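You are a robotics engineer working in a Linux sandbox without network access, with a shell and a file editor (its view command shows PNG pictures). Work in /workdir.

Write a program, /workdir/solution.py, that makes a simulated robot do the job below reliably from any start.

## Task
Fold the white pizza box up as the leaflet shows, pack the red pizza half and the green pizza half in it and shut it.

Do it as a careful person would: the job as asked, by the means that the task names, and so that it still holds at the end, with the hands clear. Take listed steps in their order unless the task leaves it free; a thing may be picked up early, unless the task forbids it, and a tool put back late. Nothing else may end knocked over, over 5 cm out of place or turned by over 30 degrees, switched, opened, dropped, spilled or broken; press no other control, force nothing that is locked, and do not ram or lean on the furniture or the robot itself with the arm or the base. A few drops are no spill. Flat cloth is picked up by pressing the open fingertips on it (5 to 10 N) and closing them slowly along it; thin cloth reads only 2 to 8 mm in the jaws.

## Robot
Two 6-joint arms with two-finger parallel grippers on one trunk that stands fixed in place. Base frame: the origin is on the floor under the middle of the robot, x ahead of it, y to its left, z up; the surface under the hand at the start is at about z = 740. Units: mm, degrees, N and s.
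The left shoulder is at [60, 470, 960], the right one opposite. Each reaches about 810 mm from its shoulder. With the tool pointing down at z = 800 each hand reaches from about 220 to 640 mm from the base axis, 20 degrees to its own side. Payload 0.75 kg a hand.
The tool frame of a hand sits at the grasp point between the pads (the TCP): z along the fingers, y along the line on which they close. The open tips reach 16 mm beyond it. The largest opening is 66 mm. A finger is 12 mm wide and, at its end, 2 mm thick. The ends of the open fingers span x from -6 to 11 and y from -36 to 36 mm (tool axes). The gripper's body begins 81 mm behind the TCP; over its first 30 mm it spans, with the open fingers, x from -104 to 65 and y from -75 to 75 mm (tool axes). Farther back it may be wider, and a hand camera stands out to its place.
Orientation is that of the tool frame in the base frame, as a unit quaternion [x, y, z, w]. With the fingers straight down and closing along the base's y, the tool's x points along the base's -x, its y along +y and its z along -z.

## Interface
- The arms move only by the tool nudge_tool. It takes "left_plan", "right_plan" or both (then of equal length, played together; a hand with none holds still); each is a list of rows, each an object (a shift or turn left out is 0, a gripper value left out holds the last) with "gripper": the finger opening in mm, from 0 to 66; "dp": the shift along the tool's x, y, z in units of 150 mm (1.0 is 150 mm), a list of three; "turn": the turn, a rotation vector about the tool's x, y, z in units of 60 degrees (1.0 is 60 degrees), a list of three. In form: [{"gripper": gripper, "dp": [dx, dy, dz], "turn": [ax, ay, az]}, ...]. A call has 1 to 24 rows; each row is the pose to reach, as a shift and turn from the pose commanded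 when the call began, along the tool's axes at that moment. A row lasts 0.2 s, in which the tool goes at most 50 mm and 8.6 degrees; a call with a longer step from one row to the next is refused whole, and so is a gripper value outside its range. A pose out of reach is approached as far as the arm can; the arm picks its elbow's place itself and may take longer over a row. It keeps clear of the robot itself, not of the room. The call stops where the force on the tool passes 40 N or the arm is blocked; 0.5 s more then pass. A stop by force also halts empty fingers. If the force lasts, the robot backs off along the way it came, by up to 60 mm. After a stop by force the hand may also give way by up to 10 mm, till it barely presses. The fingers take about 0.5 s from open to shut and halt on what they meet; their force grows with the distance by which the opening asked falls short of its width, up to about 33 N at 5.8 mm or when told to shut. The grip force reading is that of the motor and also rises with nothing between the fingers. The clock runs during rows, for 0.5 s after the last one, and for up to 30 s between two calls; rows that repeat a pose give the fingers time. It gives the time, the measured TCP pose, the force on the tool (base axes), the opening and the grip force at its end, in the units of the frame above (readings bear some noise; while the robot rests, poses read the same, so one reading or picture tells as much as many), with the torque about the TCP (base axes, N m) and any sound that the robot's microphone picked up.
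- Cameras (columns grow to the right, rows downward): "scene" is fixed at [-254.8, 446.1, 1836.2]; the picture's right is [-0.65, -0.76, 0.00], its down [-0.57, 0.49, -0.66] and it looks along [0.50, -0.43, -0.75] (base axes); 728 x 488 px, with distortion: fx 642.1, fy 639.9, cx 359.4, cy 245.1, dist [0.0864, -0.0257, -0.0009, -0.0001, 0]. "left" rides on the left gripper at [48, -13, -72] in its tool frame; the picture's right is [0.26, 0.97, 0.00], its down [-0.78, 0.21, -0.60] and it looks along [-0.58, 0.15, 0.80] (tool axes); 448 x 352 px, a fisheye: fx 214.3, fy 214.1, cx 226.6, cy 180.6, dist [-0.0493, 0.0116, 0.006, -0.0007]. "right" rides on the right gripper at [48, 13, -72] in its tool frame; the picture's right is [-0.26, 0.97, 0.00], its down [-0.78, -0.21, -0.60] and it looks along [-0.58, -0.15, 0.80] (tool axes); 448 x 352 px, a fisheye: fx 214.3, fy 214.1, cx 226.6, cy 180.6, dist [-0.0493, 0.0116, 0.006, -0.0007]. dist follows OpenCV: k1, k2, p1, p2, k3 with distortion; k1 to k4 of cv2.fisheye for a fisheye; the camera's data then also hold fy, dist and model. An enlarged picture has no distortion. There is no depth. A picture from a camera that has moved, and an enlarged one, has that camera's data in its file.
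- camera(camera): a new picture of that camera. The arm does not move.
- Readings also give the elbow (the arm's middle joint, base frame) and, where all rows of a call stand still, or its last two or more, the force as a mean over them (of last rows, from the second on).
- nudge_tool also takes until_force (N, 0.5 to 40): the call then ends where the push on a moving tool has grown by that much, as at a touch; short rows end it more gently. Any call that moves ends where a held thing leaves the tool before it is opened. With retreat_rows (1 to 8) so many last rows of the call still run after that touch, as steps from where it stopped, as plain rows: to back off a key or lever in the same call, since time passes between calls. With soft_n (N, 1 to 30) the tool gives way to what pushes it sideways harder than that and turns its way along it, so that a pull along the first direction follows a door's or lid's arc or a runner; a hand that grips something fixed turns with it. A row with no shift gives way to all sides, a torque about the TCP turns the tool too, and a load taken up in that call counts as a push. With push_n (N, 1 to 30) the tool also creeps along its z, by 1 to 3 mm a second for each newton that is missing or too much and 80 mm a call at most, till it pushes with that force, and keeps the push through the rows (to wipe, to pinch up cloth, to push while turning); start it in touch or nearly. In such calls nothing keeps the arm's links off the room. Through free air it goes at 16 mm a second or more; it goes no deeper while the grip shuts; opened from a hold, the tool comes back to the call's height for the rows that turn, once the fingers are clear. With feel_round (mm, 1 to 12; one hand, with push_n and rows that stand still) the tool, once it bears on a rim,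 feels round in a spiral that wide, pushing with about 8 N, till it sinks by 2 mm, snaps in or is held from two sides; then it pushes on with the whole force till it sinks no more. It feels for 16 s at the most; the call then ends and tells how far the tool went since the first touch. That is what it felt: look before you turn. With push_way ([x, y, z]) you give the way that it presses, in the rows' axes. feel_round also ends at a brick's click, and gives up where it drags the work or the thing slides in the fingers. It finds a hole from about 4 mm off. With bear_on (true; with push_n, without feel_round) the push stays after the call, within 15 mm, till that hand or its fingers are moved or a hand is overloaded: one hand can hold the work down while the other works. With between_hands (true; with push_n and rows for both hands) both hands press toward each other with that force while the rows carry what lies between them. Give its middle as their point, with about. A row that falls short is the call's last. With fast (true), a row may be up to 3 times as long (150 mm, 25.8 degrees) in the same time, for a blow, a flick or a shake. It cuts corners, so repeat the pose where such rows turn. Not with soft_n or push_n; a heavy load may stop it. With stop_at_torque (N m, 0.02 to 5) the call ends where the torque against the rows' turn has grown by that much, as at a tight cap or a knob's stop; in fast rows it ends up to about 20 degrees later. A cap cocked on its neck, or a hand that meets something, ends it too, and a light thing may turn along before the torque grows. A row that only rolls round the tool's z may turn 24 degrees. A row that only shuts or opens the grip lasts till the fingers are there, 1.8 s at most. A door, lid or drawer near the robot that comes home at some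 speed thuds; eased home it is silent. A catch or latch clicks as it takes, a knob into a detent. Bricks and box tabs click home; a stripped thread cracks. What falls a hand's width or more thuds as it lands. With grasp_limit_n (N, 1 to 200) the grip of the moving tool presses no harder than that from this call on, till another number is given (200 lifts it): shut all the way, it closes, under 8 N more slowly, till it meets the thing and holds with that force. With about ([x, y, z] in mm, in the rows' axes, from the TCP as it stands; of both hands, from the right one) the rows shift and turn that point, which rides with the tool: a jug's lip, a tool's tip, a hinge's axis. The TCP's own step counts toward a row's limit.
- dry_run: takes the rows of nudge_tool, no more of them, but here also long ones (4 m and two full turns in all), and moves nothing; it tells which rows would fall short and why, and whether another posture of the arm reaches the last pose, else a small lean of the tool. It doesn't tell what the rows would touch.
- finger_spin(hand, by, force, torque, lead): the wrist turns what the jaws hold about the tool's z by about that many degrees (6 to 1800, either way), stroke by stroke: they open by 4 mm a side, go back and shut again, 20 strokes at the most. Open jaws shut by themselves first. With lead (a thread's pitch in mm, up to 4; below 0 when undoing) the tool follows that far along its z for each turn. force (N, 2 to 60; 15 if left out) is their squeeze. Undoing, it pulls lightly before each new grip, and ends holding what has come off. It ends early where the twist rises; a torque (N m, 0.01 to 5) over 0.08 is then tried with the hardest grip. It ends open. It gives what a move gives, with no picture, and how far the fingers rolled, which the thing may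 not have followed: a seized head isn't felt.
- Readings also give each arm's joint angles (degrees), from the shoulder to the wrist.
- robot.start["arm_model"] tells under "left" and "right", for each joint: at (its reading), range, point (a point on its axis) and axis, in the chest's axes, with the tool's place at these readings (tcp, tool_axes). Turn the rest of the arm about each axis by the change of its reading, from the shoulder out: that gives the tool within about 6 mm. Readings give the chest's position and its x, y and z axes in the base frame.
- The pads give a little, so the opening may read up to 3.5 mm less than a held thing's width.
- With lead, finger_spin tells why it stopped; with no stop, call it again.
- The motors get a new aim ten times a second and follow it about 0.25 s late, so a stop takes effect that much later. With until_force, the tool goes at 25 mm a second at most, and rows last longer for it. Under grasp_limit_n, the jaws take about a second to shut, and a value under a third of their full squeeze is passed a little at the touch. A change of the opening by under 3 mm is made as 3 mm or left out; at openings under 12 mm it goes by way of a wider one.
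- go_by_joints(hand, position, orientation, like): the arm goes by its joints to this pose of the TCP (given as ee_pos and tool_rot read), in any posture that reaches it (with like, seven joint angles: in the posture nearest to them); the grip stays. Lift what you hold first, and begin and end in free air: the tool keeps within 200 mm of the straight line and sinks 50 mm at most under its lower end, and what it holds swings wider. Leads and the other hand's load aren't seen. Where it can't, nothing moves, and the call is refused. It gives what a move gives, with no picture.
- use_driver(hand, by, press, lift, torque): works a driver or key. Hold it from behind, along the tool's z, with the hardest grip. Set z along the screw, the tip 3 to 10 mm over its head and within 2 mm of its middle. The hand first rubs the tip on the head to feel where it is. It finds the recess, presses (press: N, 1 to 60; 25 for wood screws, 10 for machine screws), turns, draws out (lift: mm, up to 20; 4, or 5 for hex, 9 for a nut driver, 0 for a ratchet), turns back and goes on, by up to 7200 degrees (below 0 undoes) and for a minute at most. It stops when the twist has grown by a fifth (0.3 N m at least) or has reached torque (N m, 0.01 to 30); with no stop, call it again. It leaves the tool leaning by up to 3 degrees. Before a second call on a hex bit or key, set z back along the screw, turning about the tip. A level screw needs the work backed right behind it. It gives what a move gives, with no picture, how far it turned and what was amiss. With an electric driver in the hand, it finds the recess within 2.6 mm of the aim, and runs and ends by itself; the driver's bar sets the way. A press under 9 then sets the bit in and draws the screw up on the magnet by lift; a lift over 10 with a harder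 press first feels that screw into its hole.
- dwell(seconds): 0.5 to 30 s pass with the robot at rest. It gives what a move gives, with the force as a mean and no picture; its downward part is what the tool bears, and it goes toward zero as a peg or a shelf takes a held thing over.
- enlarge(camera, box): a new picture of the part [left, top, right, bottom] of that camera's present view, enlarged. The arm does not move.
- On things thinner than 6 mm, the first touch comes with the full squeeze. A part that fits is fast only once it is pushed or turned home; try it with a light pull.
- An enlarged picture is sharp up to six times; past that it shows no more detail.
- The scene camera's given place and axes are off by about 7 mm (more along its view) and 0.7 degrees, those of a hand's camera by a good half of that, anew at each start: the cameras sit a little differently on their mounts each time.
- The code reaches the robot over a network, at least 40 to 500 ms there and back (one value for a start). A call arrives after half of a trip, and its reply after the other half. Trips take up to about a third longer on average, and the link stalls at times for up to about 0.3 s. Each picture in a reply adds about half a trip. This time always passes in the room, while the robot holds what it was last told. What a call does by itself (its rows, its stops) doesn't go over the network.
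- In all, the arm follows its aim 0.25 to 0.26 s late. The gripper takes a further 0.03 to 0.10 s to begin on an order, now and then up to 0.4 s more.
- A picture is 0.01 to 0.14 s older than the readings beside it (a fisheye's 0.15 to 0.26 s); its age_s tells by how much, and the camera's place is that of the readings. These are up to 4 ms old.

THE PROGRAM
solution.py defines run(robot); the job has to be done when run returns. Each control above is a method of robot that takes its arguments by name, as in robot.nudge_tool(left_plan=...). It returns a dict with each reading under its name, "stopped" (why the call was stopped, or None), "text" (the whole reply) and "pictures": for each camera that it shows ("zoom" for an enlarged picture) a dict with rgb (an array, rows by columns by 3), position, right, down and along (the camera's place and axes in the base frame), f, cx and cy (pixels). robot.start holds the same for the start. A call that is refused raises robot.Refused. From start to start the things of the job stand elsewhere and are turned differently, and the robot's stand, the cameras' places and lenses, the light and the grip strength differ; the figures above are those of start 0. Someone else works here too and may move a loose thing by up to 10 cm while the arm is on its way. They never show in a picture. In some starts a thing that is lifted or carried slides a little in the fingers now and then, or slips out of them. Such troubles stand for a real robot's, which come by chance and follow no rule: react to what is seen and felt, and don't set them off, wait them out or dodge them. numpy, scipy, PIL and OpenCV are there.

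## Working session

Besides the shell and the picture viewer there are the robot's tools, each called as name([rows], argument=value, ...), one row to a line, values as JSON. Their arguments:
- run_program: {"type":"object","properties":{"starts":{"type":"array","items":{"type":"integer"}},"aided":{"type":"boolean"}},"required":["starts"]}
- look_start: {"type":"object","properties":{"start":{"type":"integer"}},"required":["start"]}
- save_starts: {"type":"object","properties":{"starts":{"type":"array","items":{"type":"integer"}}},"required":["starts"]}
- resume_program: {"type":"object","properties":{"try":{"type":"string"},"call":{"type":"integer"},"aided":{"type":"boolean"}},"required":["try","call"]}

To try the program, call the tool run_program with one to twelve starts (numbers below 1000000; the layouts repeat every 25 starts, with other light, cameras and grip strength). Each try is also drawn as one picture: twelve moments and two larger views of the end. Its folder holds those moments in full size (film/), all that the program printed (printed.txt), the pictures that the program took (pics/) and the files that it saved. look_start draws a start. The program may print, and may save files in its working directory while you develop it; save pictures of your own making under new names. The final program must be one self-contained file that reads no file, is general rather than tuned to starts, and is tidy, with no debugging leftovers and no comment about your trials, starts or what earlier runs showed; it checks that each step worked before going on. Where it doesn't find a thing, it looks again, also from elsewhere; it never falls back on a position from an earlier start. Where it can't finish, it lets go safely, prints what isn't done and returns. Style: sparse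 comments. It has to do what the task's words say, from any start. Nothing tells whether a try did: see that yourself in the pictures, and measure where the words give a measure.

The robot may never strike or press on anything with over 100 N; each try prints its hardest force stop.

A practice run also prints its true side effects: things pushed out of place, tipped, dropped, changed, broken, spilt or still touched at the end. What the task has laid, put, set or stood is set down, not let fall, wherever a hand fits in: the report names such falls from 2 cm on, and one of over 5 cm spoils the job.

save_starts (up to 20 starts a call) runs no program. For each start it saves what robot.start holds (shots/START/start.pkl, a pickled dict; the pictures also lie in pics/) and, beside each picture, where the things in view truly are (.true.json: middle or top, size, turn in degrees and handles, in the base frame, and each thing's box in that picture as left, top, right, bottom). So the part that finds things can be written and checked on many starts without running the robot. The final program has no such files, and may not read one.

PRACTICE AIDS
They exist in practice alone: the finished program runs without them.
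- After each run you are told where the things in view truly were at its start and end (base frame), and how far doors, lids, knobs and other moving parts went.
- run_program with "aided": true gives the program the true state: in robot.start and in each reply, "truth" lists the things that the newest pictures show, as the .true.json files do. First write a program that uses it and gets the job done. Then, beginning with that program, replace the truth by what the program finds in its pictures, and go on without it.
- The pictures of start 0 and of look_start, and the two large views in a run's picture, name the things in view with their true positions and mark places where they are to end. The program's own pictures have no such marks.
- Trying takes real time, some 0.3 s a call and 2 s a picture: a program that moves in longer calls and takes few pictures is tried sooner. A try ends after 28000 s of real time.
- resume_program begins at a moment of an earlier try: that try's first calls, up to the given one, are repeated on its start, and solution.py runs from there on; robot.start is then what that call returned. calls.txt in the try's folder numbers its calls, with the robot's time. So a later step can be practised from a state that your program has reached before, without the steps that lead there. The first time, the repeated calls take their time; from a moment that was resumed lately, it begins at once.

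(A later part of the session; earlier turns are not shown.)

```bash
cd /workdir && ls runs/084_start411/ | head -50 && ls runs/084_start424 | head -50 && cat mk && wc -l dev/*.py && diff -r dev_084 dev | head -120
```

```text
calls.txt
ck_10.pkl
ck_13.pkl
ck_16.pkl
ck_19.pkl
ck_21.pkl
ck_24.pkl
ck_27.pkl
ck_3.pkl
ck_30.pkl
ck_34.pkl
ck_36.pkl
ck_38.pkl
ck_41.pkl
ck_43.pkl
ck_46.pkl
ck_49.pkl
ck_5.pkl
ck_52.pkl
ck_55.pkl
ck_57.pkl
ck_60.pkl
ck_62.pkl
ck_65.pkl
ck_68.pkl
ck_8.pkl
d_001.pkl
d_002.pkl
d_003.pkl
d_004.pkl
d_005.pkl
d_006.pkl
d_007.pkl
d_008.pkl
d_009.pkl
d_010.pkl
d_011.pkl
d_012.pkl
d_013.pkl
d_014.pkl
d_015.pkl
d_016.pkl
d_017.pkl
d_018.pkl
d_019.pkl
d_020.pkl
d_021.pkl
d_022.pkl
d_023.pkl
d_024.pkl
calls.txt
ck_10.pkl
ck_13.pkl
ck_16.pkl
ck_19.pkl
ck_22.pkl
ck_25.pkl
ck_29.pkl
ck_3.pkl
ck_31.pkl
ck_33.pkl
ck_36.pkl
ck_39.pkl
ck_42.pkl
ck_45.pkl
ck_48.pkl
ck_5.pkl
ck_50.pkl
ck_53.pkl
ck_55.pkl
ck_57.pkl
ck_60.pkl
ck_63.pkl
ck_8.pkl
d_001.pkl
d_002.pkl
d_003.pkl
d_004.pkl
d_005.pkl
d_006.pkl
d_007.pkl
d_008.pkl
d_009.pkl
d_010.pkl
d_011.pkl
d_012.pkl
d_013.pkl
d_014.pkl
d_015.pkl
d_016.pkl
d_017.pkl
d_018.pkl
d_019.pkl
d_020.pkl
d_021.pkl
d_022.pkl
d_023.pkl
d_024.pkl
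d_025.pkl
d_026.pkl
#!/usr/bin/env python3
"""mk [@run/ck] [final] [NAME=value ...]: builds solution.py (with the dev harness unless 'final')"""
import sys,base64,py_compile,glob,pickle
args=sys.argv[1:]; ck=[a[1:] for a in args if a[0]=='@']
parts='head model arm vision find pizza cal eyes hands pack job'.split()+([] if 'final' in args else ['dbg','lab'])
text=''.join(open(f'/workdir/dev/{n}.py').read() for n in parts)+''.join('\n'+a for a in args if '=' in a)
states=[]
for c in ck:
    run,name=c.split('/')
    f=glob.glob(f'/workdir/runs/{run}*/ck_{name}.pkl')[0]; raw=open(f,'rb').read()
    states.append(base64.b64encode(raw).decode())
    s=pickle.loads(raw); d=f.rsplit('/',1)[0]
    calls=[l.split() for l in open(d+'/calls.txt')]
    print(d.split('/')[-1],'call',s['calls'],'clock',s['clock'],[c for c in calls if c and c[0]==str(s['calls'])])
if ck: text+=f"\nSTATE={states!r}\n"
open('/workdir/solution.py','w').write(text); py_compile.compile('/workdir/solution.py')
   250 dev/arm.py
    79 dev/cal.py
    50 dev/dbg.py
   142 dev/eyes.py
   105 dev/find.py
   201 dev/hands.py
   104 dev/head.py
   336 dev/job.py
   127 dev/lab.py
    85 dev/model.py
   139 dev/pack.py
    74 dev/pizza.py
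    13 dev/plot.py
   265 dev/vision.py
   388 dev/work.py
  2358 total
diff -r dev_084/job.py dev/job.py
130,131c130,132
<         sign = 1 if name == 'wingL' else -1
<         self.fold_panel(self.right, name, -182, 36.7, facing(self.box, (-5 * sign, 22), (0, -1)), self.overfold(name, 156), 12,
---
>         """A wing is folded in two goes, since the second, from upright, is the more exact."""
>         sign, upto = 1 if name == 'wingL' else -1, 148 if self.box.angles[name] < 45 else 160
>         self.fold_panel(self.right, name, -182, 36.7, facing(self.box, (-5 * sign, 22), (0, -1)), upto, 12,
206c207,210
<             self.bot.move({arm: self.cupping(90, 6)}, step=3, rest=5)
---
>             for force in range(1, 9):
>                 self.bot.move({arm: self.cupping(90, force)}, step=3, rest=3)
>                 if arm.tip[2] < apply(arm.goal, TIP)[2] + .5:
>                     break
diff -r dev_084/lab.py dev/lab.py
3c3
< TRACE=(); PEEK=None; STOP=None; QUIET=True
---
> WAIT=False; TRACE=(); PEEK=None; STOP=None; QUIET=True
110c110,112
<     try: _run(robot)
---
>     try:
>         _run(robot)
>         if WAIT: print([(x['name'][16:],x['angle']) for x in robot.camera(camera='scene').get('truth',[]) if 'lid' in x['name'] and 'angle' in x]); robot.dwell(seconds=30); robot.dwell(seconds=30)
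```

```bash
cd /workdir && cat dev/job.py && cat dev/lab.py
```

```text
# ---------------------------------------------------------------- the job
LOCKED = dict.fromkeys(('front', 'top', 'inner', 'sideL', 'sideR', 'fearL', 'fearR'), 90.0)


class Job(Packing):
    def __init__(self, robot):
        super().__init__(robot)
        self.tries = Counter()

    def overfold(self, name, angle):
        """Card keeps about 0.6 of a fold, so it is folded far past its aim, and a little farther if that fell short."""
        return angle + 4 * (self.box.angles[name] > .52 * angle)

    def fold_side(self, name, fully):
        sign, upto = 1 if name == 'sideL' else -1, self.overfold(name, 158) if fully else 134
        self.fold_panel(self.left, name, 0, 44.7, facing(self.box, (-5 * sign, -22), (0, 1)), upto, 24,
                        (max(-42 * sign, 288 - self.box.pose[0, 3]), -7), (4 * sign, 31), 21)

    def fold_ear(self, name):
        box, sign = self.box, 1 if name[-1] == 'L' else -1
        arm = self.left if name[0] == 'f' else self.right
        crease, end, start = Crease(box, name, 88 * sign), arm.side, min(box.angles[name] - 12, 60)
        straight = max(start, 0)
        angles = np.r_[np.linspace(start, straight, 5), np.linspace(straight + 12, 72, 5), np.linspace(88, self.overfold(name, 150), 7)]
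        poses, widths = [], np.repeat((50, 30, 12), (5, 5, 7))
        for a, width in zip(angles, widths):
            lean = sign * np.interp(a, (45, 90, 150), (-4, 0, 18)), -end * np.interp(a, (0, 90, 150), (4, 22, 25))
            R = facing(box, lean, (0, end))
            finger = width / 2 * np.sign(R[:, 1] @ box.pose[:3, 0] * sign)
            poses.append(tool_at(crease.at(a, 45 + 3 * end, 1 + 4 * abs(sind(a))), R, finger))
        self.pin(arm, shifted(poses[0], 42 * UP), widths[0], (0, -92 if end > 0 else 55), (0, 30 * end))
        self.bot.reach({arm: poses[0]})
        path = [(T, 3 * crease.out(a + 90)) for a, T in zip(angles, poses)]
        for first, last in ((0, 5), (5, 10), (10, 17)):
            self.work(arm, path[first:last], grip={arm: widths[first]}, step=8)
        self.bot.call('dwell', seconds=5)
        away = shifted(poses[-3], 25 * crease.out(angles[-3]))
        self.work(arm, [poses[-3], away, shifted(away, 50 * UP)])

    def square(self):
        """Pushes both sides upright; if they lean out, their ears stand too high for the wall to roll over them."""
        inward = {arm: -arm.side * self.box.pose[:3, 0] for arm in (self.left, self.right)}
        poses = {self.left: tip_at(self.at(83, 25, 37), facing(self.box, (5, -15), (-1, 0))),
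                 self.right: tip_at(self.at(-81, -25, 37), facing(self.box, (5, 20), (0, 1)))}
        beside = {arm: shifted(T, -15 * inward[arm]) for arm, T in poses.items()}
        self.hover(beside, dict.fromkeys(poses, 0))
        self.confirm(self.left, self.right)
        self.bot.reach(beside, within=2)
        self.bot.move({arm: [T, (T, 4 * inward[arm])] for arm, T in poses.items()}, step=4, rest=5)
        self.bot.move(beside, step=5)

    def on_inner(self, front, roll, lean=20, width=66, force=4.0, radius=28):
        """The rear fingertip on the inner wall, when that has been rolled so far over the front wall."""
        top = min(.85 * roll, 94)
        crease = Crease(self.box.copy(front=front, top=top), 'inner')
        R = facing(self.box, (8, -lean), (-1, 0))
        return tool_at(crease.at(roll - top, radius), R, -width / 2), force * crease.out(roll - top + 90)

    def roll_front(self):
        """Raises the front wall and rolls the inner wall over it, till both stand between the open fingers."""
        box, arm = self.box, self.left
        crease, flat = Crease(box, 'front'), box.angles['front'] + box.angles['top'] + box.angles['inner'] < 12
        R, steep = facing(box, (8, -33), (-1, 0)), facing(box, (12, -5), (-1, 0))
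        under = [tip_at(crease.at(0, r) + 2 * UP, R) for r in (105, 90)]
        start = tip_at(crease.at(0, 99) + 15 * UP, steep, 33) if flat else shifted(under[0], 28 * UP)
        self.pin(arm, start, 66 * flat, (0, -30), (-10, 33), 18)
        if flat:
            self.scoop(arm, Crease(box, 'top'), 50.3, steep, 42)
            self.bot.move({arm: shifted(under[0], 28 * UP)}, {arm: 0})
        self.bot.reach({arm: under[0]})
        self.work(arm, under[1:] + [self.on_inner(a, 0, 33 - a / 9, 0, 2, 33 - a / 7.5) for a in range(10, 91, 10)], step=8)
        for width in range(11, 67, 11):
            self.work(arm, [self.on_inner(90, 0, 23, width, 3, 21 - width / 7.5)], grip={arm: width}, step=3)
        # Pushed close to its crease, the inner wall stays straight and the wall's top takes the bend.
        self.work(arm, [self.on_inner(90, roll, 23 - roll / 40, 66, 4 + roll / 35, 13) for roll in range(15, 106, 15)], step=4, rest=8)
        self.work(arm, [self.on_inner(90, roll, 20, 66, force, radius) for roll, force, radius in ((110, 5, 22), (120, 4, 33))], step=4)
        for roll, lean, width, radius in ((120, 14, 56, 33), (125, 9, 47, 36), (135, 6, 41, 41)):
            self.work(arm, [self.on_inner(88, roll, lean, width, 1, radius)], grip={arm: width}, step=3, rest=2)

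    def catch_front(self):
        """Does the same for a front wall that has sprung back with the inner wall already curled."""
        box, arm = self.box, self.left

        def behind(angle, radius, lean, width):
            return tool_at(Crease(box, 'front').at(angle, radius), facing(box, (8, -lean), (-1, 0)), width / 2)

        start = tool_at(self.at(0, 126, 8), facing(box, (8, -30), (-1, 0)), 33)
        self.pin(arm, shifted(start, 45 * UP), 66, (0, -45), (-10, 33), 18)
        self.work(arm, [start] + [behind(a, 38, 30, 66) for a in range(20, 91, 10)], step=6)
        for radius, lean, width in ((38, 30, 56), (38, 30, 47), (30, 22, 41), (20, 12, 38)):
            self.work(arm, [behind(89, radius, lean, width)], grip={arm: width}, step=3, rest=2)

    def fold_front(self):
        box, arm = self.box, self.left
        self.tries['top'] = 0
        self.square()
        (self.catch_front if box.angles['top'] + box.angles['inner'] > 65 else self.roll_front)()
        self.work(arm, [self.on_inner(88, 148, 4, 36, 1, 45)], grip={arm: 36}, step=3, rest=2)
        # The tabs drag on the base: squeeze low and lift a little till both walls meet.
        R = facing(box, (8, -4), (-1, 0))
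        try:
            for width, lift in [(27, 0)] + [(0, lift) for lift in (3, 6, 9, 12, 12, 15, 15, 18, 18, 18)]:
                T = tool_at(self.at(0, 70.5 - (width or arm.width - 3) / 2, 9), R)
                self.work(arm, [(T, lift * UP)], grip={arm: width}, step=3, rest=4)
                if arm.width < 9.3:
                    break
            T = tool_at(self.at(0, 66, 9), R)
            if 6 < arm.width < 13:
                # With a light grip the fingers slide down the walls and take the tabs along into their slots.
                self.work(arm, [T], rest=3, grasp_limit_n=10)
                self.work(arm, [(T, -12 * UP), (shifted(T, -5 * UP), -22 * UP)], step=3, rest=5)
            self.work(arm, [arm.goal], rest=1)
        finally:
            self.bot.move({arm: arm.goal}, {arm: 66}, rest=4, grasp_limit_n=200)
        self.work(arm, [shifted(T, 60 * UP)])

    def press_front(self):
        """Presses the wall's top down: in the middle, and over each tab if they have not both clicked."""
        arm, x = self.left, (-35, 0, 35)[self.tries['top'] % 3]
        T = tip_at(self.at(x, 62, 48), facing(self.box, (5, 0), (0, 1)))
        self.hover({arm: T}, {arm: 0})
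        self.confirm(arm)
        self.bot.reach({arm: shifted(T, 10 * UP)})
        self.bot.move({arm: [T, (T, -24 * UP)]}, step=4, rest=5)
        self.bot.move({arm: T}, step=8)

    def fold_wing(self, name):
        """A wing is folded in two goes, since the second, from upright, is the more exact."""
        sign, upto = 1 if name == 'wingL' else -1, 148 if self.box.angles[name] < 45 else 160
        self.fold_panel(self.right, name, -182, 36.7, facing(self.box, (-5 * sign, 22), (0, -1)), upto, 12,
                        (max(-38 * sign, 294 - self.box.pose[0, 3]), -170), (6 * sign, -32), 20)

    def fold_flap(self):
        """The flap is folded only to a right angle: its spring is what keeps the lid shut."""
        self.fold_panel(self.right, 'flap', 0, 36.7, facing(self.box, (8, 5), (-1, 0)), 98, 66,
                        (0, -128), (0, -33), 18)

    def behind_lid(self, back, lid, radius, finger, force=2.0, lean=33):
        crease = Crease(self.box.copy(back=back), 'lid')
        return tool_at(crease.at(lid, radius, 1), facing(self.box, (5, lean), (-1, 0)), finger), force * crease.out(lid + 90)

    def raise_back(self):
        box, arm = self.box, self.right
        R, forward = facing(box, (5, 33), (-1, 0)), box.pose[:3, 1]

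        def under_flap(angle):
            return tool_at(Crease(box.copy(back=.65 * angle, lid=.35 * angle), 'flap').at(58, 9), R, -33)

        self.pin(arm, shifted(under_flap(0), -30 * forward), 66, (0, -8), (0, -28), 18)
        self.work(arm, [shifted(under_flap(0), -4 * forward)] + [(under_flap(a), 7 * forward + UP) for a in range(0, 41, 4)], step=8)
        low = tool_at(self.at(0, -262, 4), R, -33)
        self.work(arm, [shifted(under_flap(25), -6 * forward), shifted(under_flap(12), -14 * forward), low])
        arc = [self.behind_lid(.65 * a, .35 * a, 112, -33) for a in range(10, 111, 10)]
        self.work(arm, [shifted(low, 36 * forward)] + arc, step=12)
        self.bot.call('dwell', seconds=2)
        self.work(arm, [T for T, _ in arc[:2:-1]], step=20)
        self.work(arm, [shifted(arm.goal, -80 * R[:, 2] - 5 * forward)])

    def cupping(self, lid, force=3.0):
        """The open right hand with one fingertip behind the back wall and the other on the lid."""
        lean = np.interp(lid, (63, 90), (33, 24))
        return self.behind_lid(90, lid, (66 * cosd(lean) - 1.5) / sind(lid), 33, force, lean)

    def tuck(self):
        """Bends the flap in and leads it down behind the front wall. Tells whether it went in."""
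        arm, right, forward = self.left, self.right, self.box.pose[:3, 1]
        R, crease = facing(self.box, (5, -25), (-1, 0)), Crease(self.box.copy(back=90, lid=63), 'flap')
        self.bot.move({arm: tool_at(self.at(0, 95, 62), R), right: self.cupping(63)}, step=8)
        self.bot.move({arm: [(tool_at(crease.at(flap, 36.7, 2) + 8 * UP, R), (55 - flap) / 10 * forward)
                             for flap in (55, 65, 80, 95, 102)]}, step=4)
        for y in (56.5, 53.5, 50.5):
            for lid, z in ((67, 68), (70, 63), (77, 51)):
                # The box slides with the hand that cups it.
                slid = np.clip((right.tip - apply(right.goal, TIP)) @ forward, -6, 0)
                T, push = self.cupping(lid, 4)
                self.bot.move({arm: (tool_at(self.at(0, y + slid, z), R), -4 * forward), right: (T, push + 3 * forward)}, step=3, rest=2)
            inside = arm.tip[2] < TABLE + 55
            if inside:
                self.bot.move({right: self.cupping(80, 6)}, step=3, rest=2)
                break
        self.bot.move({arm: [shifted(arm.goal, 8 * forward + 8 * UP), shifted(arm.goal, 35 * forward + 25 * UP)]}, step=8)
        return inside

    def shut(self):
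        box, arm, left = self.box, self.right, self.left
        forward = box.pose[:3, 1]
        back, lid = box.angles['back'], min(box.angles['lid'], 54)
        # The back wall has to be upright before the wings come down beside its ears.
        if lid < 28:
            arc = [(.65 * a, .35 * a, 112) for a in range(40, 91, 10)] + [(75, 28, 85), (88, 32, 55), (90, 40, 55), (90, 50, 55)]
        else:
            arc = [(a, lid, 18) for a in np.linspace(back - 8, 90, 6)] + [(90, lid, 55), (90, 54, 55)]
        T = tip_at(self.at(0, 69, 48), facing(box, (5, -35), (-1, 0)))
        start = shifted(self.behind_lid(*arc[0], 33)[0], -50 * forward)
        self.hover({left: T, arm: start}, {left: 0, arm: 66})
        self.confirm(left, arm)
        self.bot.reach({left: shifted(T, 10 * UP), arm: start}, rest=1)
        self.confirm(left)
        self.holder = left, T, 14
        self.bot.move({left: [T, (T, -14 * UP)]}, step=5)
        self.work(arm, [self.behind_lid(*step, 33, 3) for step in arc] + [self.cupping(57)], step=8)
        self.holder = None
        self.bot.move({left: [T, shifted(T, 4 * UP)]}, step=8)
        if self.tuck():
            for force in range(1, 9):
                self.bot.move({arm: self.cupping(90, force)}, step=3, rest=3)
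                if arm.tip[2] < apply(arm.goal, TIP)[2] + .5:
                    break
        T = arm.goal
        self.bot.move({arm: [T, shifted(T, 10 * UP - 10 * forward), shifted(T, 60 * UP - 20 * forward)]}, step=6)

    def near_room(self):
        """How far out the box must stand for the hands to work between it and the robot's stand."""
        errors = [0.0]
        for arm, y in ((self.left, 27), (self.right, -30)):
            T = tool_at([272, y, TABLE], tilted((5, -22 * arm.side), (arm.side, 0, 0)))
            rail = apply(T, [0, 0, -90])
            errors.append((rail - apply(inv(arm.error(posture(arm, T))), rail))[0])
        return 367 + max(errors)

    def room_for(self, half):
        """Between which x the box stands for packing; it makes way for the fingers where a half has fallen close to it."""
        return np.clip(half.outline()[:, 0].min() - 112, 300, 330) + np.array([-8, 8])

    def short(self, name, angle):
        """Whether a crease is not yet folded far enough; a little less will do once it has been folded again."""
        return self.box.angles[name] < angle - 2 * max(0, self.tries[name] - 1)

    def next_step(self):
        """What is to be done next, how, and between which x and at which y the box has to stand for it."""
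        a, x = self.box.angles, self.near_room()
        far, anywhere = (min(self.board - 150, x), min(self.board - 138, x + 16)), (330, 390)
        # A fingertip needs some table to stand on beside the near side.
        near = max(x, min(self.edge + 134, self.board - 150)) + np.array([0, 9])
        if not self.tries['front']:
            # A side that is folded all the way bends its ears outward, and those need room before the board.
            if a['sideL'] < 60:
                return 'sideL', partial(self.fold_side, 'sideL', x + 128 < self.board), far, 27
            for end, span in (('R', near), ('L', far)):
                if self.short('side' + end, 87) and max(a['fear' + end], a['bear' + end]) < 45:
                    return 'side' + end, partial(self.fold_side, 'side' + end, True), span, 27
                for name in ('bear' + end, 'fear' + end):
                    if self.short(name, 80):
                        return name, partial(self.fold_ear, name), span, 27
        if a['front'] > 75 and self.tries['top'] < (1 if self.locked else 3):
            return 'top', self.press_front, anywhere, 32
        if a['front'] <= 75 or (not self.locked and self.tries['front'] < 5):
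            return 'front', self.fold_front, anywhere, 32
        if not self.lid_up():
            for name, span in (('wingL', np.add(far, (-10, 10))), ('wingR', near + (-8, 4))):
                if self.short(name, 88):
                    return name, partial(self.fold_wing, name), span, 98
            return ('flap', self.fold_flap, anywhere, 98) if self.short('flap', 47) else ('back', self.raise_back, anywhere, 98)
        red, green = self.halves['red'], self.halves['green']
        if not self.tries['lid']:
            if not red.packed(self.box):
                return 'red', partial(self.pack, red, 5), self.room_for(red), 10
            if not green.packed(self.box):
                if apply(inv(self.box.pose), red.pose[:3, 3])[0] < SLOT - 5:
                    return 'aside', partial(self.shift_aside, red), (325, 340), 10
                return 'green', partial(self.pack, green, -37), self.room_for(green), 10
        if not self.is_shut():
            return 'lid', self.shut, (315, 350), 10

    def lid_up(self):
        return self.box.angles['back'] + self.box.angles['lid'] > 25

    def is_shut(self):
        a = self.box.angles
        return a['back'] + a['lid'] > 174 and min(a['wingL'], a['wingR'], a['flap']) > 60

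    def outcome(self, name):
        """The box as a step should leave it, and the creases that the step works on."""
        if name in ('sideL', 'sideR'):
            ears = 'fear' + name[-1], 'bear' + name[-1]
            return self.box.copy(**{name: 93}, **dict.fromkeys(ears, -38)), (name, *ears)
        if name in ('front', 'top'):
            return self.box.copy(**LOCKED), ('front',)
        if name == 'back':
            return self.box.copy(back=41, lid=4), ('back',)
        if name == 'lid':
            return self.box.copy(back=87, lid=95, flap=84, wingL=90, wingR=90), ('back',)
        if name in HINGES:
            return self.box.copy(**{name: 55 if name == 'flap' else 91}), (name,)
        return self.box, ()

    def do(self):
        while step := self.next_step():
            name, action, (low, high), y = step
            target = planar((low + high) / 2, y, 0)
            off = abs(gap(self.box.pose, target))
            if off[0] > (high - low) / 2 or off[1] > 12 or off[5] > 4:
                move = self.carry if self.box.angles['sideL'] > 60 else self.drag
                self.step('place', partial(move, target), Box(target, self.box.angles), ())
            else:
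                self.step(name, action, *self.outcome(name))

    def step(self, name, action, expected, worked):
        """Does one step and looks at what came of it."""
        self.tries.update([name, 'all'])
        if self.tries[name] > (30 if name == 'place' else 9) or self.tries['all'] > 80:
            raise Failed(f'the step "{name}" keeps failing')
        try:
            action()
            self.doubted = None
        except Retry as reason:
            print(f'{name}: {reason}')
            self.tries[name] -= isinstance(reason, Moved)
        if self.holder:
            with suppress(Retry):
                self.release()
        if self.bot.heard.count('click') > 1:
            self.locked = LOCKED
        views = self.look([expected.copy(**self.locked), self.box.copy(**self.locked)], worked)
        if self.lid_up() and not self.tries['lid']:
            self.look_for_halves(views)

    def undone(self):
        packed = [name for name, half in self.halves.items() if self.tries['lid'] or half.packed(self.box)]
        parts = {'folding the box': self.lid_up(), 'clicking the tabs home': self.locked, 'packing the red half': 'red' in packed,
                 'packing the green half': 'green' in packed, 'shutting the box': self.is_shut()}
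        return [part for part, done in parts.items() if not done]


def run(robot):
    job = Job(robot)
    try:
        job.survey()
        job.do()
    except Failed as reason:
        print(f'Giving up: {reason}.')
        with suppress(Failed):
            job.withdraw(job.lookout(330, -20, 260))
    print(f'Not done: {", ".join(job.undone())}.' if job.undone() else 'The box is folded, packed and shut.')


WAIT=False; TRACE=(); PEEK=None; STOP=None; QUIET=True
import traceback,time
LOG=[]; JOB=[]; TRUTH={}; SHOTS=[]
def true_box(job):
    if not TRUTH: return None
    job.tbox=truth_box(list(TRUTH.values()),job.tbox)
    return Box(job.gauge@job.tbox.pose,job.tbox.angles)
def true_halves(job):
    return {n:job.gauge@pose(np.array(x['centre'])-8*UP,rot(UP*np.radians(x['yaw']))) for n in ('red','green') if (x:=TRUTH.get(n+' pizza half'))}
_hand_view=hand_view
def hand_view(bot,arm,*a,**k):
    v=_hand_view(bot,arm,*a,**k); SHOTS.append(dict(data=dict(v.data),pose=v.pose.copy(),hidden=v.hidden,slack=v.slack,q=arm.q,hand=arm.hand,true=arm.true)); return v
def state(job):
    return dict(box=(job.box.pose.copy(),dict(job.box.angles)),halves={n:h.pose for n,h in job.halves.items()},board=job.board,edge=job.edge,locked=job.locked,tries=dict(job.tries),heard=job.bot.heard)
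def record(job,kind,before,**more):
    t=true_box(job); job.count+=1
    pickle.dump(dict(kind=kind,views=SHOTS[:],before=before,after=state(job),truth=t and (t.pose,t.angles),halves=true_halves(job),clock=job.bot.clock,**more),open('d_%03d.pkl'%job.count,'wb'))
    SHOTS.clear(); return t
def save(job,name):
    pickle.dump(dict(clock=job.bot.clock,calls=job.bot.calls,arms={h:a.__dict__ for h,a in job.bot.arms.items()},gauge=job.gauge,tbox=(job.tbox.pose,job.tbox.angles),count=job.count,**state(job)),open(f'ck_{name}.pkl','wb'))
def where():
    return '<'.join(f'{f.name}:{f.lineno}' for f in traceback.extract_stack()[::-1] if f.filename=='solution.py' and f.name not in('where','call','reach','work','move','play','step','do','run','<genexpr>'))[:50]
_play=Robot.play
def play(self,rows,grip,options):
    try: _play(self,rows,grip,options)
    finally: note(self,rows)
def note(self,rows):
    if not LOG: return
    LOG[-1]['arms']={a.hand:dict(q=a.q,aimq=a.solve(a.aim,a.q)[0],sag=a.sag(a.q)-a.bias,bias=a.bias,tip=a.tip,goal=apply(a.goal,TIP),push=a.push,force=a.force,width=a.width,true=a.true) for a in rows}
    LOG[-1]['box']=JOB[0].box.pose; LOG[-1]['frame']=JOB[0].gauge[:3,3]
Robot.play=play
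def dump(): pickle.dump(LOG,open('log.pkl','wb'))
_call=Robot.call
def call(self,name,**k):
    self.calls=getattr(self,'calls',0)+1; job=JOB[0]
    r=_call(self,name,**k); self.clock=r.get('clock',getattr(self,'clock',0))
    if r.get('stopped'): print('   stop',self.calls,where(),r['stopped'][11:66])
    LOG.append(dict(n=self.calls,name=name,now=job.now,where=where(),text=r['text'],rows=max([len(v) for n,v in k.items() if n[-4:]=='plan'] or [0])))
    if r.get('truth'):
        for x in r['truth']: TRUTH[x['name']]=x
        t=truth_box(r['truth'],job.tbox); LOG[-1]['truth']=(job.gauge@t.pose,{k:t.angles[k] for k in t.known if k!='base'}); LOG[-1]['halves']=true_halves(job)
    if r.get('heard') and (job.now not in('front','top') or 'click' not in str(r['heard'])): print('   heard:',r['heard'],where())
    if job.now in TRACE and name=='nudge_tool':
        if PEEK:
            self.calls+=1; self.last=_call(self,'camera',camera=PEEK)
            print('     ',*[f"{x['name'][:3]} {apply(inv(job.box.pose)@job.gauge,np.array(x['centre']))} {x['yaw']:.0f} t{x['tilt']:.0f}" for x in self.last['truth'] if 'half' in x['name'] and 'goal' not in x['name']],end='')
        self.frame=job.gauge[:3,3]; h=self.heard; tell(self,job.box,'   +'); self.heard=h
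    return r
Robot.call=call
def show(box,prev,name=''):
    return ' '.join(f'{n if n!=name else ""}={v:.0f}' for n,v in box.angles.items() if abs(v-prev[n])>(0 if n==name else 6))
def errors(job,t,name):
    if not t: return ''
    e=gap(t.pose,job.box.pose)[[0,1,5]]; out=[f'{e}'] if abs(e).max()>3 else []
    out+=[f'{n}:{t.angles[n]:.0f}>{v:.0f}' for n,v in job.box.angles.items() if abs(v-t.angles[n])>(3 if n==name else 7)]
    for n,T in true_halves(job).items():
        if n in job.halves and not job.tries['lid'] and abs(e:=gap(T,job.halves[n].pose)).max()>5: out.append(f'{n}{e.round()}')
    return ' !'+' '.join(out) if out else ''
_read=read_box; SHARES=[]
def read_box(*a):
    r=_read(*a); SHARES.append(r.share); return r
_step=Job.step
def step(job,name,action,expected,worked):
    job.now=name; before=state(job); SHARES.clear()
    try: _step(job,name,action,expected,worked)
    finally:
        t=record(job,name,before,expected=(expected.pose,expected.angles),worked=worked); moved=gap(expected.pose,job.box.pose)[[0,1,5]]
        print(job.count,name,show(job.box,before['box'][1],name),*([moved.round()] if abs(moved).max()>(8 if name=='place' else 4) else []),*[f's{s:.2f}' for s in SHARES if s<.6],
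              *([gap(job.box.pose,h.pose)[[0,1,5]].round() for h in job.halves.values() if h.pose[0,3]<450 or not h.packed(job.box) and h.name==name] if name in('red','green','aside') else []),
              *(['c%d'%job.bot.heard.count('click')] if name in('front','top') else []),errors(job,t,name),end='; ',flush=True)
        save(job,job.count); dump()
    if name==STOP: raise SystemExit
Job.step=step
def recorded(f,kind):
    def wrapped(job,*a,**k):
        before=state(job); held=SHOTS[:]; SHOTS.clear()
        try: return f(job,*a,**k)
        finally: record(job,kind+' '+job.now,before); SHOTS[:]=held
    return wrapped
Job.confirm=recorded(Job.confirm,'confirm'); Job.sight=recorded(Job.sight,'sight'); Job.aim=recorded(Job.aim,'aim')
_calibrate=calibrate
def calibrate(bot,box):
    job=JOB[0]; first=box.pose.copy(); record(job,'survey',state(job)); ok=_calibrate(bot,box); record(job,'cal',state(job))
    if TRUTH: job.gauge=box.pose@inv(job.tbox.pose); print('first',gap(job.tbox.pose,first)[[0,1,5]].round(),'gauge',gap(job.tbox.pose,box.pose)[[0,1,5]].round(),end=' ')
    if not ok: print('CAL BAD')
    return ok
_survey=Job.survey
def survey(job):
    JOB[:]=[job]; job.count=0; job.now=''; job.tbox=Box(np.eye(4)); job.gauge=np.eye(4)
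    if STATE:
        bot=job.bot; st=bot.robot.start; S=[pickle.loads(base64.b64decode(s)) for s in STATE]
        s=min(S,key=lambda s:abs(s['clock']-st['clock'])); print('resume',s['count'],s['clock'],st['clock'])
        for h,a in bot.arms.items(): a.__dict__=s['arms'][h]
        bot.calls,bot.clock,bot.heard,bot.astray=s['calls'],s['clock'],s['heard'],False
        job.box,job.tbox,job.gauge,job.count,job.board,job.locked=Box(*s['box']),Box(*s['tbox']),s['gauge'],s['count'],s['board'],s['locked']
        job.edge=s.get('edge',0); job.halves={n:Half(n,T) for n,T in s['halves'].items()}; job.tries=Counter(s['tries'])
        return
    _survey(job); record(job,'start',state(job)); save(job,job.count); H=true_halves(job); e=''
    if len(H)==2: r,g=(T[:3,3] for T in H.values()); d=unit(r-g); e='(%.0f)'%((r[0]+g[0])/2-58*abs(d[1])-90*abs(d[0]))
    print('box %.0f %.0f %.0f near %.0f edge %.0f board %.0f'%(*job.box.pose[:2,3],heading(job.box.pose),job.near_room(),job.edge,job.board),e)
Job.survey=survey
_arm=Arm.__init__
def arm_init(self,hand,start):
    if not STATE: _arm(self,hand,start)
Arm.__init__=arm_init
_run=run
def run(robot):
    try:
        _run(robot)
        if WAIT: print([(x['name'][16:],x['angle']) for x in robot.camera(camera='scene').get('truth',[]) if 'lid' in x['name'] and 'angle' in x]); robot.dwell(seconds=30); robot.dwell(seconds=30)
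    except SystemExit: pass
    finally: dump()
DROP=[]
_plan=Job.plan; _aim=Job.aim
def plan(job,half,x):
    p=_plan(job,half,x)
    if p and DROP and DROP[0] is not None:
        arm,grip,way=p; X=[gap(job.box.pose,T)[0] for T in way]; k=next((k for k in range(2,len(way)-1) if X[k]<DROP[0]),len(way)-2)
        T=blend(way[k-1],way[k],np.clip((X[k-1]-DROP[0])/(X[k-1]-X[k]),0,1)); return arm,grip,way[:k]+[T,T]
    return p
def aim(job,arm,*a):
    if DROP and DROP.pop(0) is not None:
        job.bot.carrying=False; job.bot.move({arm:arm.goal},{arm:56},rest=3); raise Retry('DROP')
    return _aim(job,arm,*a)
Job.plan=plan; Job.aim=aim
```

```bash
cd /workdir && cat dev/head.py dev/model.py dev/arm.py
```

```text
"""Folds the pizza box as its leaflet shows, packs both pizza halves in it and shuts it."""
import re
from collections import Counter
from contextlib import suppress
from copy import copy
from functools import partial
from itertools import product

import cv2
import numpy as np
from scipy.ndimage import map_coordinates
from scipy.optimize import least_squares
from scipy.spatial.transform import Rotation

HANDS = ('left', 'right')
TABLE = 740.0
UP = np.array([0.0, 0.0, 1.0])


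class Retry(Exception):
    """A step has to be broken off and begun anew after another look."""


class Moved(Retry):
    """The work is no longer where it was seen."""


class Failed(Exception):
    """The job can't be finished."""


# ---------------------------------------------------------------- geometry
def unit(v):
    v = np.asarray(v, float)
    return v / np.linalg.norm(v, axis=-1, keepdims=True)


def rot(v):
    angle = np.sqrt(v[0] ** 2 + v[1] ** 2 + v[2] ** 2)
    if angle < 1e-12:
        return np.eye(3)
    x, y, z = v[0] / angle, v[1] / angle, v[2] / angle
    K = np.array([[0, -z, y], [z, 0, -x], [-y, x, 0]])
    return np.eye(3) + np.sin(angle) * K + (1 - np.cos(angle)) * K @ K


def rotvec(R):
    return Rotation.from_matrix(R).as_rotvec()


def pose(p, R):
    T = np.eye(4)
    T[:3, :3], T[:3, 3] = R, p
    return T


def inv(T):
    return pose(-T[:3, :3].T @ T[:3, 3], T[:3, :3].T)


def apply(T, points):
    return np.asarray(points, float) @ T[:3, :3].T + T[:3, 3]


def small(x):
    """The pose of a shift in mm and a rotation vector in degrees."""
    return pose(x[:3], rot(np.radians(x[3:6])))


def gap(A, B):
    """Shift (mm) and turn (degrees) from A to B, in the outer axes."""
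    return np.r_[B[:3, 3] - A[:3, 3], np.degrees(rotvec(B[:3, :3] @ A[:3, :3].T))]


def shifted(T, by):
    return pose(T[:3, 3] + by, T[:3, :3])


def blend(A, B, t):
    return pose(A[:3, 3] + (B[:3, 3] - A[:3, 3]) * t, A[:3, :3] @ rot(rotvec(A[:3, :3].T @ B[:3, :3]) * t))


def planar(x, y, yaw):
    return pose([x, y, TABLE], rot(UP * np.radians(yaw)))


def heading(T):
    return np.degrees(np.arctan2(T[1, 0], T[0, 0]))


def frame(z, y):
    z = unit(z)
    y = unit(np.asarray(y, float) - z * np.dot(y, z))
    return np.column_stack([np.cross(y, z), y, z])


def sind(a):
    return np.sin(np.radians(a))


def cosd(a):
    return np.cos(np.radians(a))


# ---------------------------------------------------------------- the box
# Box frame: origin on the table under the middle of the base, +Y to the front wall, +X to the left side.
CARD = 3.0


def mirrored(points):
    return [(-x, y) for x, y in points[::-1]]


def whole(half):
    return half + mirrored(half)


def blank_panels():
    """Name -> (parent, point on the crease, way from the crease into the panel, outline when flat)."""
    panels = {
        'base': (None, (0, 0), (0, 0), whole([(76.5, -69), (76.5, 69)])),
        'front': ('base', (0, 69), (0, 1), whole([(76.5, 69), (77.8, 75), (77.8, 114)])),
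        'top': ('front', (0, 114), (0, 1), whole([(73.5, 114), (73.5, 121)])),
        'inner': ('top', (0, 121), (0, 1), whole([(73.5, 121), (70.6, 164.3), (59, 164.3), (57, 167.3),
                                                  (26, 167.3), (24, 164.3)])),
        'back': ('base', (0, -69), (0, -1), whole([(76.5, -114), (76.5, -69)])),
        'lid': ('back', (0, -114), (0, -1), whole([(72.5, -242), (72.5, -114)])),
        'flap': ('lid', (0, -242), (0, -1), whole([(55.7, -278.7), (67, -242)])),
    }
    pairs = {
        'side': ('base', (76.5, 0), (1, 0), [(76.5, -66), (121.2, -66), (121.2, 66), (76.5, 66)]),
        'fear': ('side', (0, 66), (0, 1), [(79.6, 66), (119.5, 66), (119.5, 105), (109.5, 125), (79.6, 125)]),
        'bear': ('side', (0, -66), (0, -1), [(79.6, -117.6), (109.5, -117.6), (119.5, -98), (119.5, -66), (79.6, -66)]),
        'wing': ('lid', (72.2, 0), (1, 0), [(72.2, -235.3), (108.9, -221), (108.9, -160.6), (101.5, -146.5),
                                            (93.5, -134.5), (86.5, -126.5), (79, -122), (72.2, -120.8)]),
    }
    for name, (parent, (x, y), (u, v), outline) in pairs.items():
        paired = parent == 'side'
        panels[name + 'L'] = (parent + 'L' * paired, (x, y), (u, v), outline)
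        panels[name + 'R'] = (parent + 'R' * paired, (-x, y), (-u, v), mirrored(outline))
    return panels


PANELS = blank_panels()
NAMES = list(PANELS)
HINGES = NAMES[1:]
SLOTS = [[(x, 61), (x, 65.6), (x + 36, 65.6), (x + 36, 61)] for x in (-59.5, 23.5)]


def panel_poses(angles):
    """Each panel's map from the flat blank's middle plane to the box frame."""
    poses = {'base': pose([0, 0, CARD / 2], np.eye(3))}
    for name in HINGES:
        parent, (x, y), (u, v), _ = PANELS[name]
        R = rot(np.array([v, -u, 0.0]) * np.radians(angles.get(name, 0.0)))
        poses[name] = poses[parent] @ pose(np.array([x, y, 0.0]) - R @ [x, y, 0.0], R)
    return poses


def within(outline, xy):
    inside = np.zeros(len(xy), bool)
    for (x0, y0), (x1, y1) in zip(outline, outline[1:] + outline[:1]):
        if y0 != y1:
            inside ^= ((y0 > xy[:, 1]) != (y1 > xy[:, 1])) & (xy[:, 0] < x0 + (xy[:, 1] - y0) * (x1 - x0) / (y1 - y0))
    return inside


def edge_samples(spacing=4.0):
    """Points along all outlines: panel, place, outward normal and whether the edge is a crease."""
    rows = []
    for k, name in enumerate(NAMES):
        for outline in [PANELS[name][3]] + (SLOTS if name == 'base' else []):
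            for a, b in zip(outline, outline[1:] + outline[:1]):
                a, b = np.array(a, float), np.array(b, float)
                n = int(round(np.linalg.norm(b - a) / spacing))
                out = unit([b[1] - a[1], a[0] - b[0]])
                rows += [(k, *(a + (b - a) * (i + .5) / n), *out) for i in range(n)]
    rows = np.array(rows)
    beyond = rows[:, 1:3] + .8 * rows[:, 3:5]
    crease = np.any([within(PANELS[n][3], beyond) & (rows[:, 0] != k) for k, n in enumerate(NAMES)], axis=0)
    flat = np.zeros((len(rows), 1))
    return rows[:, 0].astype(int), np.hstack([rows[:, 1:3], flat]), np.hstack([rows[:, 3:5], flat]), crease


EDGE_PANEL, EDGE_AT, EDGE_OUT, EDGE_CREASE = edge_samples()
FLAT = np.stack(np.meshgrid(np.arange(-120, 121, 4.0), np.arange(-278, 168, 4.0), [0]), -1).reshape(-1, 3)
FACES = {name: FLAT[within(PANELS[name][3], FLAT[:, :2])] for name in NAMES}
OUTLINES = [np.vstack([np.linspace([*a, 0], [*b, 0], 8, endpoint=False) for a, b in zip(o, o[1:] + o[:1])])
            for *_, o in PANELS.values()]


# ---------------------------------------------------------------- the arms
TIP = np.array([3.4, 0.0, 16.5])                        # middle of the shut fingertips, tool axes
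FRICTION = np.array([.29, .58, .36, .13, .10, .27])     # degrees by which each joint trails its aim
SAG = np.array([0, .135, .135, 0, 0, 0])                # degrees per N m of the arm's own weight
GIVE = np.array([.55, .27, .25, .6, .25, 3.0])          # degrees per N m of a load


def block(x, y, z):
    return np.array([(a, b, c) for a in x for b in y for c in z], float)


def hand_parts(width, side):
    """Convex hulls that cover the gripper, in tool axes."""
    finger = np.vstack([block((-1.6, 8.4), (0, 2.5), [16.5]), block((-25, 19), (5.5, 25), [-40]),
                        block((-27, 30), (7, 26), (-48, -60)), block((-20, 20), (7, 26), [-78])])
    finger[:, 1] += width / 2
    return [finger, finger * [1, -1, 1], block((-22, 22), (-75, 75), (-76, -106)),
            block((38, 66), (-13 * side - 14, -13 * side + 14), (-71, -95)), block((-36, 32), (-24, 24), (-100, -215)),
            np.vstack([block((-62, -100), (-23, 23), [-100]), block((-30, -114), (-23, 23), (-118, -142))])]


class Arm:
    """An arm's kinematics, with what has been learned of its joint offsets and its camera's mount."""

    def __init__(self, hand, start):
        model = start['arm_model'][hand]
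        self.hand, self.side = hand, 1 if hand == 'left' else -1
        self.used = [k for k, axis in enumerate(model['axis']) if np.any(axis)]
        chest = pose(start['chest position'], np.array(start['chest axes']).T)
        self.zero = np.array(model['at'])[self.used]
        self.limits = np.array(model['range'])[self.used]
        self.points = apply(chest, np.array(model['point'])[self.used])
        self.axes = unit(np.array(model['axis'])[self.used] @ chest[:3, :3].T)
        self.tool = chest @ pose(model['tcp'], Rotation.from_matrix(np.array(model['tool_axes']).T).as_matrix())
        self.offsets, self.base, self.mount, self.bias = np.zeros(6), np.zeros(3), np.zeros(6), np.zeros(6)
        self.update(start)
        self.aim, self.goal, self.push, self.trim = self.read, self.read, np.zeros(3), np.zeros(3)

    def update(self, reply):
        self.read = pose(reply[self.hand + '_ee_pos'], Rotation.from_quat(reply[self.hand + '_tool_rot']).as_matrix())
        self.q = np.array(reply[self.hand + '_joint angles'])[self.used]
        self.width = reply[self.hand + '_width']
        self.force = np.array(reply[self.hand + '_force'])
        self.torque = np.array(reply[self.hand + '_torque'])

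    def forward(self, q):
        """The tool's pose, each joint's axis and a point on it."""
        R, p = np.eye(3), np.zeros(3)
        axes, points = [], []
        for angle, axis, point in zip(np.radians(q - self.zero), self.axes, self.points):
            axes.append(R @ axis)
            points.append(R @ point + p)
            R = R @ rot(axis * angle)
            p = points[-1] - R @ point
        return pose(p, R) @ self.tool, np.array(axes), np.array(points)

    def jacobian(self, q):
        T, axes, points = self.forward(q)
        return T, np.vstack([np.cross(axes, T[:3, 3] - points).T * np.pi / 180, axes.T])

    def solve(self, target, q):
        """Joint angles for a pose, found from q on, and how far they miss it."""
        weight = np.array([1, 1, 1, 4, 4, 4.0])
        for _ in range(40):
            T, J = self.jacobian(q)
            miss, J = gap(T, target) * weight, J * weight[:, None]
            step = np.linalg.solve(J.T @ J + .02 * np.eye(6), J.T @ miss)
            if abs(step).max() < .01:
                break
            q = np.clip(q + step * min(1, 12 / abs(step).max()), *self.limits.T)
        return q, np.linalg.norm(miss)

    def joints_for(self, target, q):
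        """The joint readings at which the tool truly is at the target."""
        q, miss = self.solve(shifted(target, -self.base - self.trim), q + self.offsets)
        return q - self.offsets, miss

    def spans(self, target):
        """Whether the arm's length and the shoulder's range let the wrist get to where this pose needs it."""
        x, y, z = apply(target, [0, 0, -200]) - self.points[1]
        return np.linalg.norm([x, y, z]) < 596 and np.hypot(np.hypot(x, y) - 301, min(z - 53, 0)) < 298

    def follows(self, poses, bend=12):
        """Whether the arm can pass through the poses with its wrist bent at least so far."""
        q = posture(self, poses[0])
        for target in poses:
            q, miss = self.joints_for(target, q)
            if miss > 1 or q[4] < bend:
                return False
        return True

    def error(self, q):
        """The map from where the tool is read to where it is."""
        return shifted(self.forward(q + self.offsets)[0], self.base + self.trim) @ inv(self.forward(q)[0])

    def sag(self, q):
        T, axes, points = self.forward(q)
        loads = [(8, 1, .4 * points[1] + .6 * points[2]), (7, 2, .45 * points[2] + .55 * points[4]),
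                 (8, 5, apply(T, [-10, 0, -120]))]
        torque = [sum(w * axes[j] @ np.cross(at - points[j], UP) for w, k, at in loads if k >= j) for j in range(6)]
        return SAG * torque / 1000 + self.bias

    def strain(self, q, push):
        """How far the joints' aims must lie ahead for the fingertips to push with that force."""
        T, axes, points = self.forward(q)
        return GIVE * (np.cross(axes, apply(T, TIP) - points) @ push) / 1000

    @property
    def true(self):
        return self.error(self.q) @ self.read

    @property
    def tip(self):
        return apply(self.true, TIP)

    def parts(self, q=None, width=None):
        """Convex hulls that cover the gripper and the links, in the base frame."""
        T, _, points = self.forward((self.q if q is None else q) + self.offsets)
        hulls = [apply(T, part) for part in hand_parts(self.width if width is None else width, self.side)]
        cube = block((-1, 1), (-1, 1), (-1, 1))
        for a, b, radius in ((1, 2, 42), (2, 4, 32)):
            hulls.append(np.vstack([points[a] + radius * cube, points[b] + radius * cube]))
        return [hull + self.base for hull in hulls]


def tool_at(point, R, finger=0.0):
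    """The tool's pose that puts a fingertip (so far along the tool's y from the middle) at a point."""
    return pose(point - R @ (TIP + [0, finger, 0]), R)


class Robot:
    """Moves the hands to true poses, making up for the joints' offsets, sag and friction."""

    def __init__(self, robot):
        self.robot = robot
        self.arms = {hand: Arm(hand, robot.start) for hand in HANDS}
        self.left, self.right = self.arms.values()
        self.heard, self.carrying, self.astray = '', False, True

    def call(self, name, **arguments):
        try:
            reply = self.last = getattr(self.robot, name)(**arguments)
        except self.robot.Refused as reason:
            raise Retry(f'{name} was refused: {reason}') from None
        if 'left_ee_pos' in reply:
            for arm in self.arms.values():
                arm.update(reply)
        self.heard += str(reply.get('heard', ''))
        return reply

    def other(self, arm):
        return self.right if arm is self.left else self.left

    def swing(self, arm, target):
        """A long way through free air; it also makes the commanded pose known again."""
        q, _ = arm.joints_for(target, posture(arm, target))
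        aim = arm.forward(q + arm.sag(q))[0]
        self.call('go_by_joints', hand=arm.hand, position=aim[:3, 3].tolist(), like=np.insert(q, 2, 0).tolist(),
                  orientation=Rotation.from_matrix(aim[:3, :3]).as_quat().tolist())
        arm.aim, arm.goal = aim, target

    def aims(self, arm, rows):
        """Poses to command so that the tool passes through the given ones with the given pushes."""
        q = arm.solve(arm.read, arm.q)[0]
        last = q + arm.strain(q, arm.push)
        way = np.clip((arm.solve(arm.aim, q)[0] - last - arm.sag(q)) / FRICTION, -1, 1)
        aims = []
        for target, push in rows:
            q, miss = arm.joints_for(target, q)
            if miss > 3 or q[4] < 4:
                raise Retry(f'the {arm.hand} hand does not reach {target[:3, 3].round()}')
            ahead = q + arm.strain(q, push)
            way, last = np.clip(way + (ahead - last) / .07, -1, 1), ahead
            aims.append(arm.forward(ahead + arm.sag(q) + FRICTION * way)[0])
        return aims

    def move(self, paths, grip=None, step=30.0, rest=0, **options):
        """Takes each arm of paths through its poses, or pairs of pose and push on the fingertips."""
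        paths = {arm: [p if isinstance(p, tuple) else (p, np.zeros(3)) for p in (path if isinstance(path, list) else [path])]
                 for arm, path in paths.items()}
        rows = {arm: [(arm.goal, arm.push)] for arm in paths}
        for k in range(max(map(len, paths.values()))):
            legs = {arm: (*rows[arm][-1], *path[min(k, len(path) - 1)]) for arm, path in paths.items()}
            gaps = np.array([np.r_[gap(A, B), b - a] for A, a, B, b in legs.values()])
            count = int((np.linalg.norm(gaps.reshape(-1, 3, 3), axis=2) / [step, 5.5, 4]).max()) + 1
            for arm, (A, a, B, b) in legs.items():
                rows[arm] += [(blend(A, B, t), a + (b - a) * t) for t in np.arange(1, count + 1) / count]
        self.play({arm: rows[arm][1:] + rows[arm][-1:] * rest for arm in paths}, grip or {}, options)

    def play(self, rows, grip, options):
        """Commands the rows, in as many calls as it takes."""
        steps, last = [], {arm: arm.aim for arm in rows}
        for k, aims in enumerate(zip(*(self.aims(arm, path) for arm, path in rows.items()))):
            gaps = np.reshape([gap(A, B) for A, B in zip(last.values(), aims)], (-1, 2, 3))
            count = int((np.linalg.norm(gaps, axis=2) / [48, 8.2]).max()) + 1
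            steps += [(k, {arm: blend(last[arm], B, (n + 1) / count) for arm, B in zip(rows, aims)}) for n in range(count)]
            last = steps[-1][1]
        for first in range(0, len(steps), 24):
            batch, plans = steps[first:first + 24], {}
            for arm in rows:
                moves = [inv(arm.aim) @ aims[arm] for _, aims in batch]
                plan = [{'dp': (D[:3, 3] / 150).tolist(), 'turn': (np.degrees(rotvec(D[:3, :3])) / 60).tolist()} for D in moves]
                if arm in grip:
                    plan[0]['gripper'] = float(grip[arm])
                plans[arm.hand + '_plan'] = plan
            reply = self.call('nudge_tool', **plans, **options)
            stopped, short = reply['stopped'], re.search(r'(\w+) hand out of reach.*?row (\d+).*', reply['text'])
            if stopped:
                self.take_stock()
                if self.carrying or 'held thing' not in stopped:
                    raise Retry(stopped)
                # Card that gives way between the fingers reads as a lost hold: take up the pushes again and go on.
                k = batch[min(len(batch), max([1, *map(int, re.findall(r'row (\d+)', stopped))])) - 1][0]
                return self.play({arm: [path[max(k - 1, 0)]] * 3 + path[k:] for arm, path in rows.items()}, grip, options)
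            k, aims = batch[min(int(short[2]), len(batch)) - 1 if short else -1]
            for arm in rows:
                arm.aim, (arm.goal, arm.push) = aims[arm], rows[arm][k]
            if short:
                self.astray = True
                raise Retry(short[0])

    def take_stock(self):
        """Takes the hands to be commanded to where they are, as they are after a stop."""
        self.astray = True
        for arm in self.arms.values():
            arm.aim, arm.goal, arm.push = arm.forward(arm.q + arm.sag(arm.q))[0], arm.true, np.zeros(3)

    def reach(self, paths, grip=None, within=1.2, **options):
        """A move through free air that is corrected till the fingertips are where they should be."""
        for _ in range(4):
            before = {arm: arm.q for arm in paths}
            self.move(paths, grip, **options)
            for arm in paths:
                q = arm.solve(arm.read, arm.q)[0]
                wanted = arm.joints_for(arm.goal, q)[0]
                gain = np.where(abs(q - before[arm]) > .15, .5, .35) * [1, 1, 1, .5, 1, .5]
                arm.bias = np.clip(arm.bias + gain * np.clip(wanted - q, -.4, .4), -1.5, 1.5)
            paths, grip = {arm: arm.goal for arm in paths if np.linalg.norm(arm.tip - apply(arm.goal, TIP)) > within}, None
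            if not paths:
                break


def posture(arm, target):
    """A first guess of the joint angles for a pose, with the elbow up and the wrist bent downward."""
    wrist = apply(target, [0, 0, -200]) - arm.points[1]
    q = np.array([-arm.side * np.degrees(np.arctan2(wrist[1], wrist[0])), 20, 100, 0, 50, 0])
    guesses = [arm.solve(target, q + [0, 0, 0, 0, 0, roll]) for roll in (0, -100, 100)]
    return min(guesses, key=lambda g: g[1] + 5 * (g[0][4] < 0) + abs(g[0][5]) / 100)[0]
```

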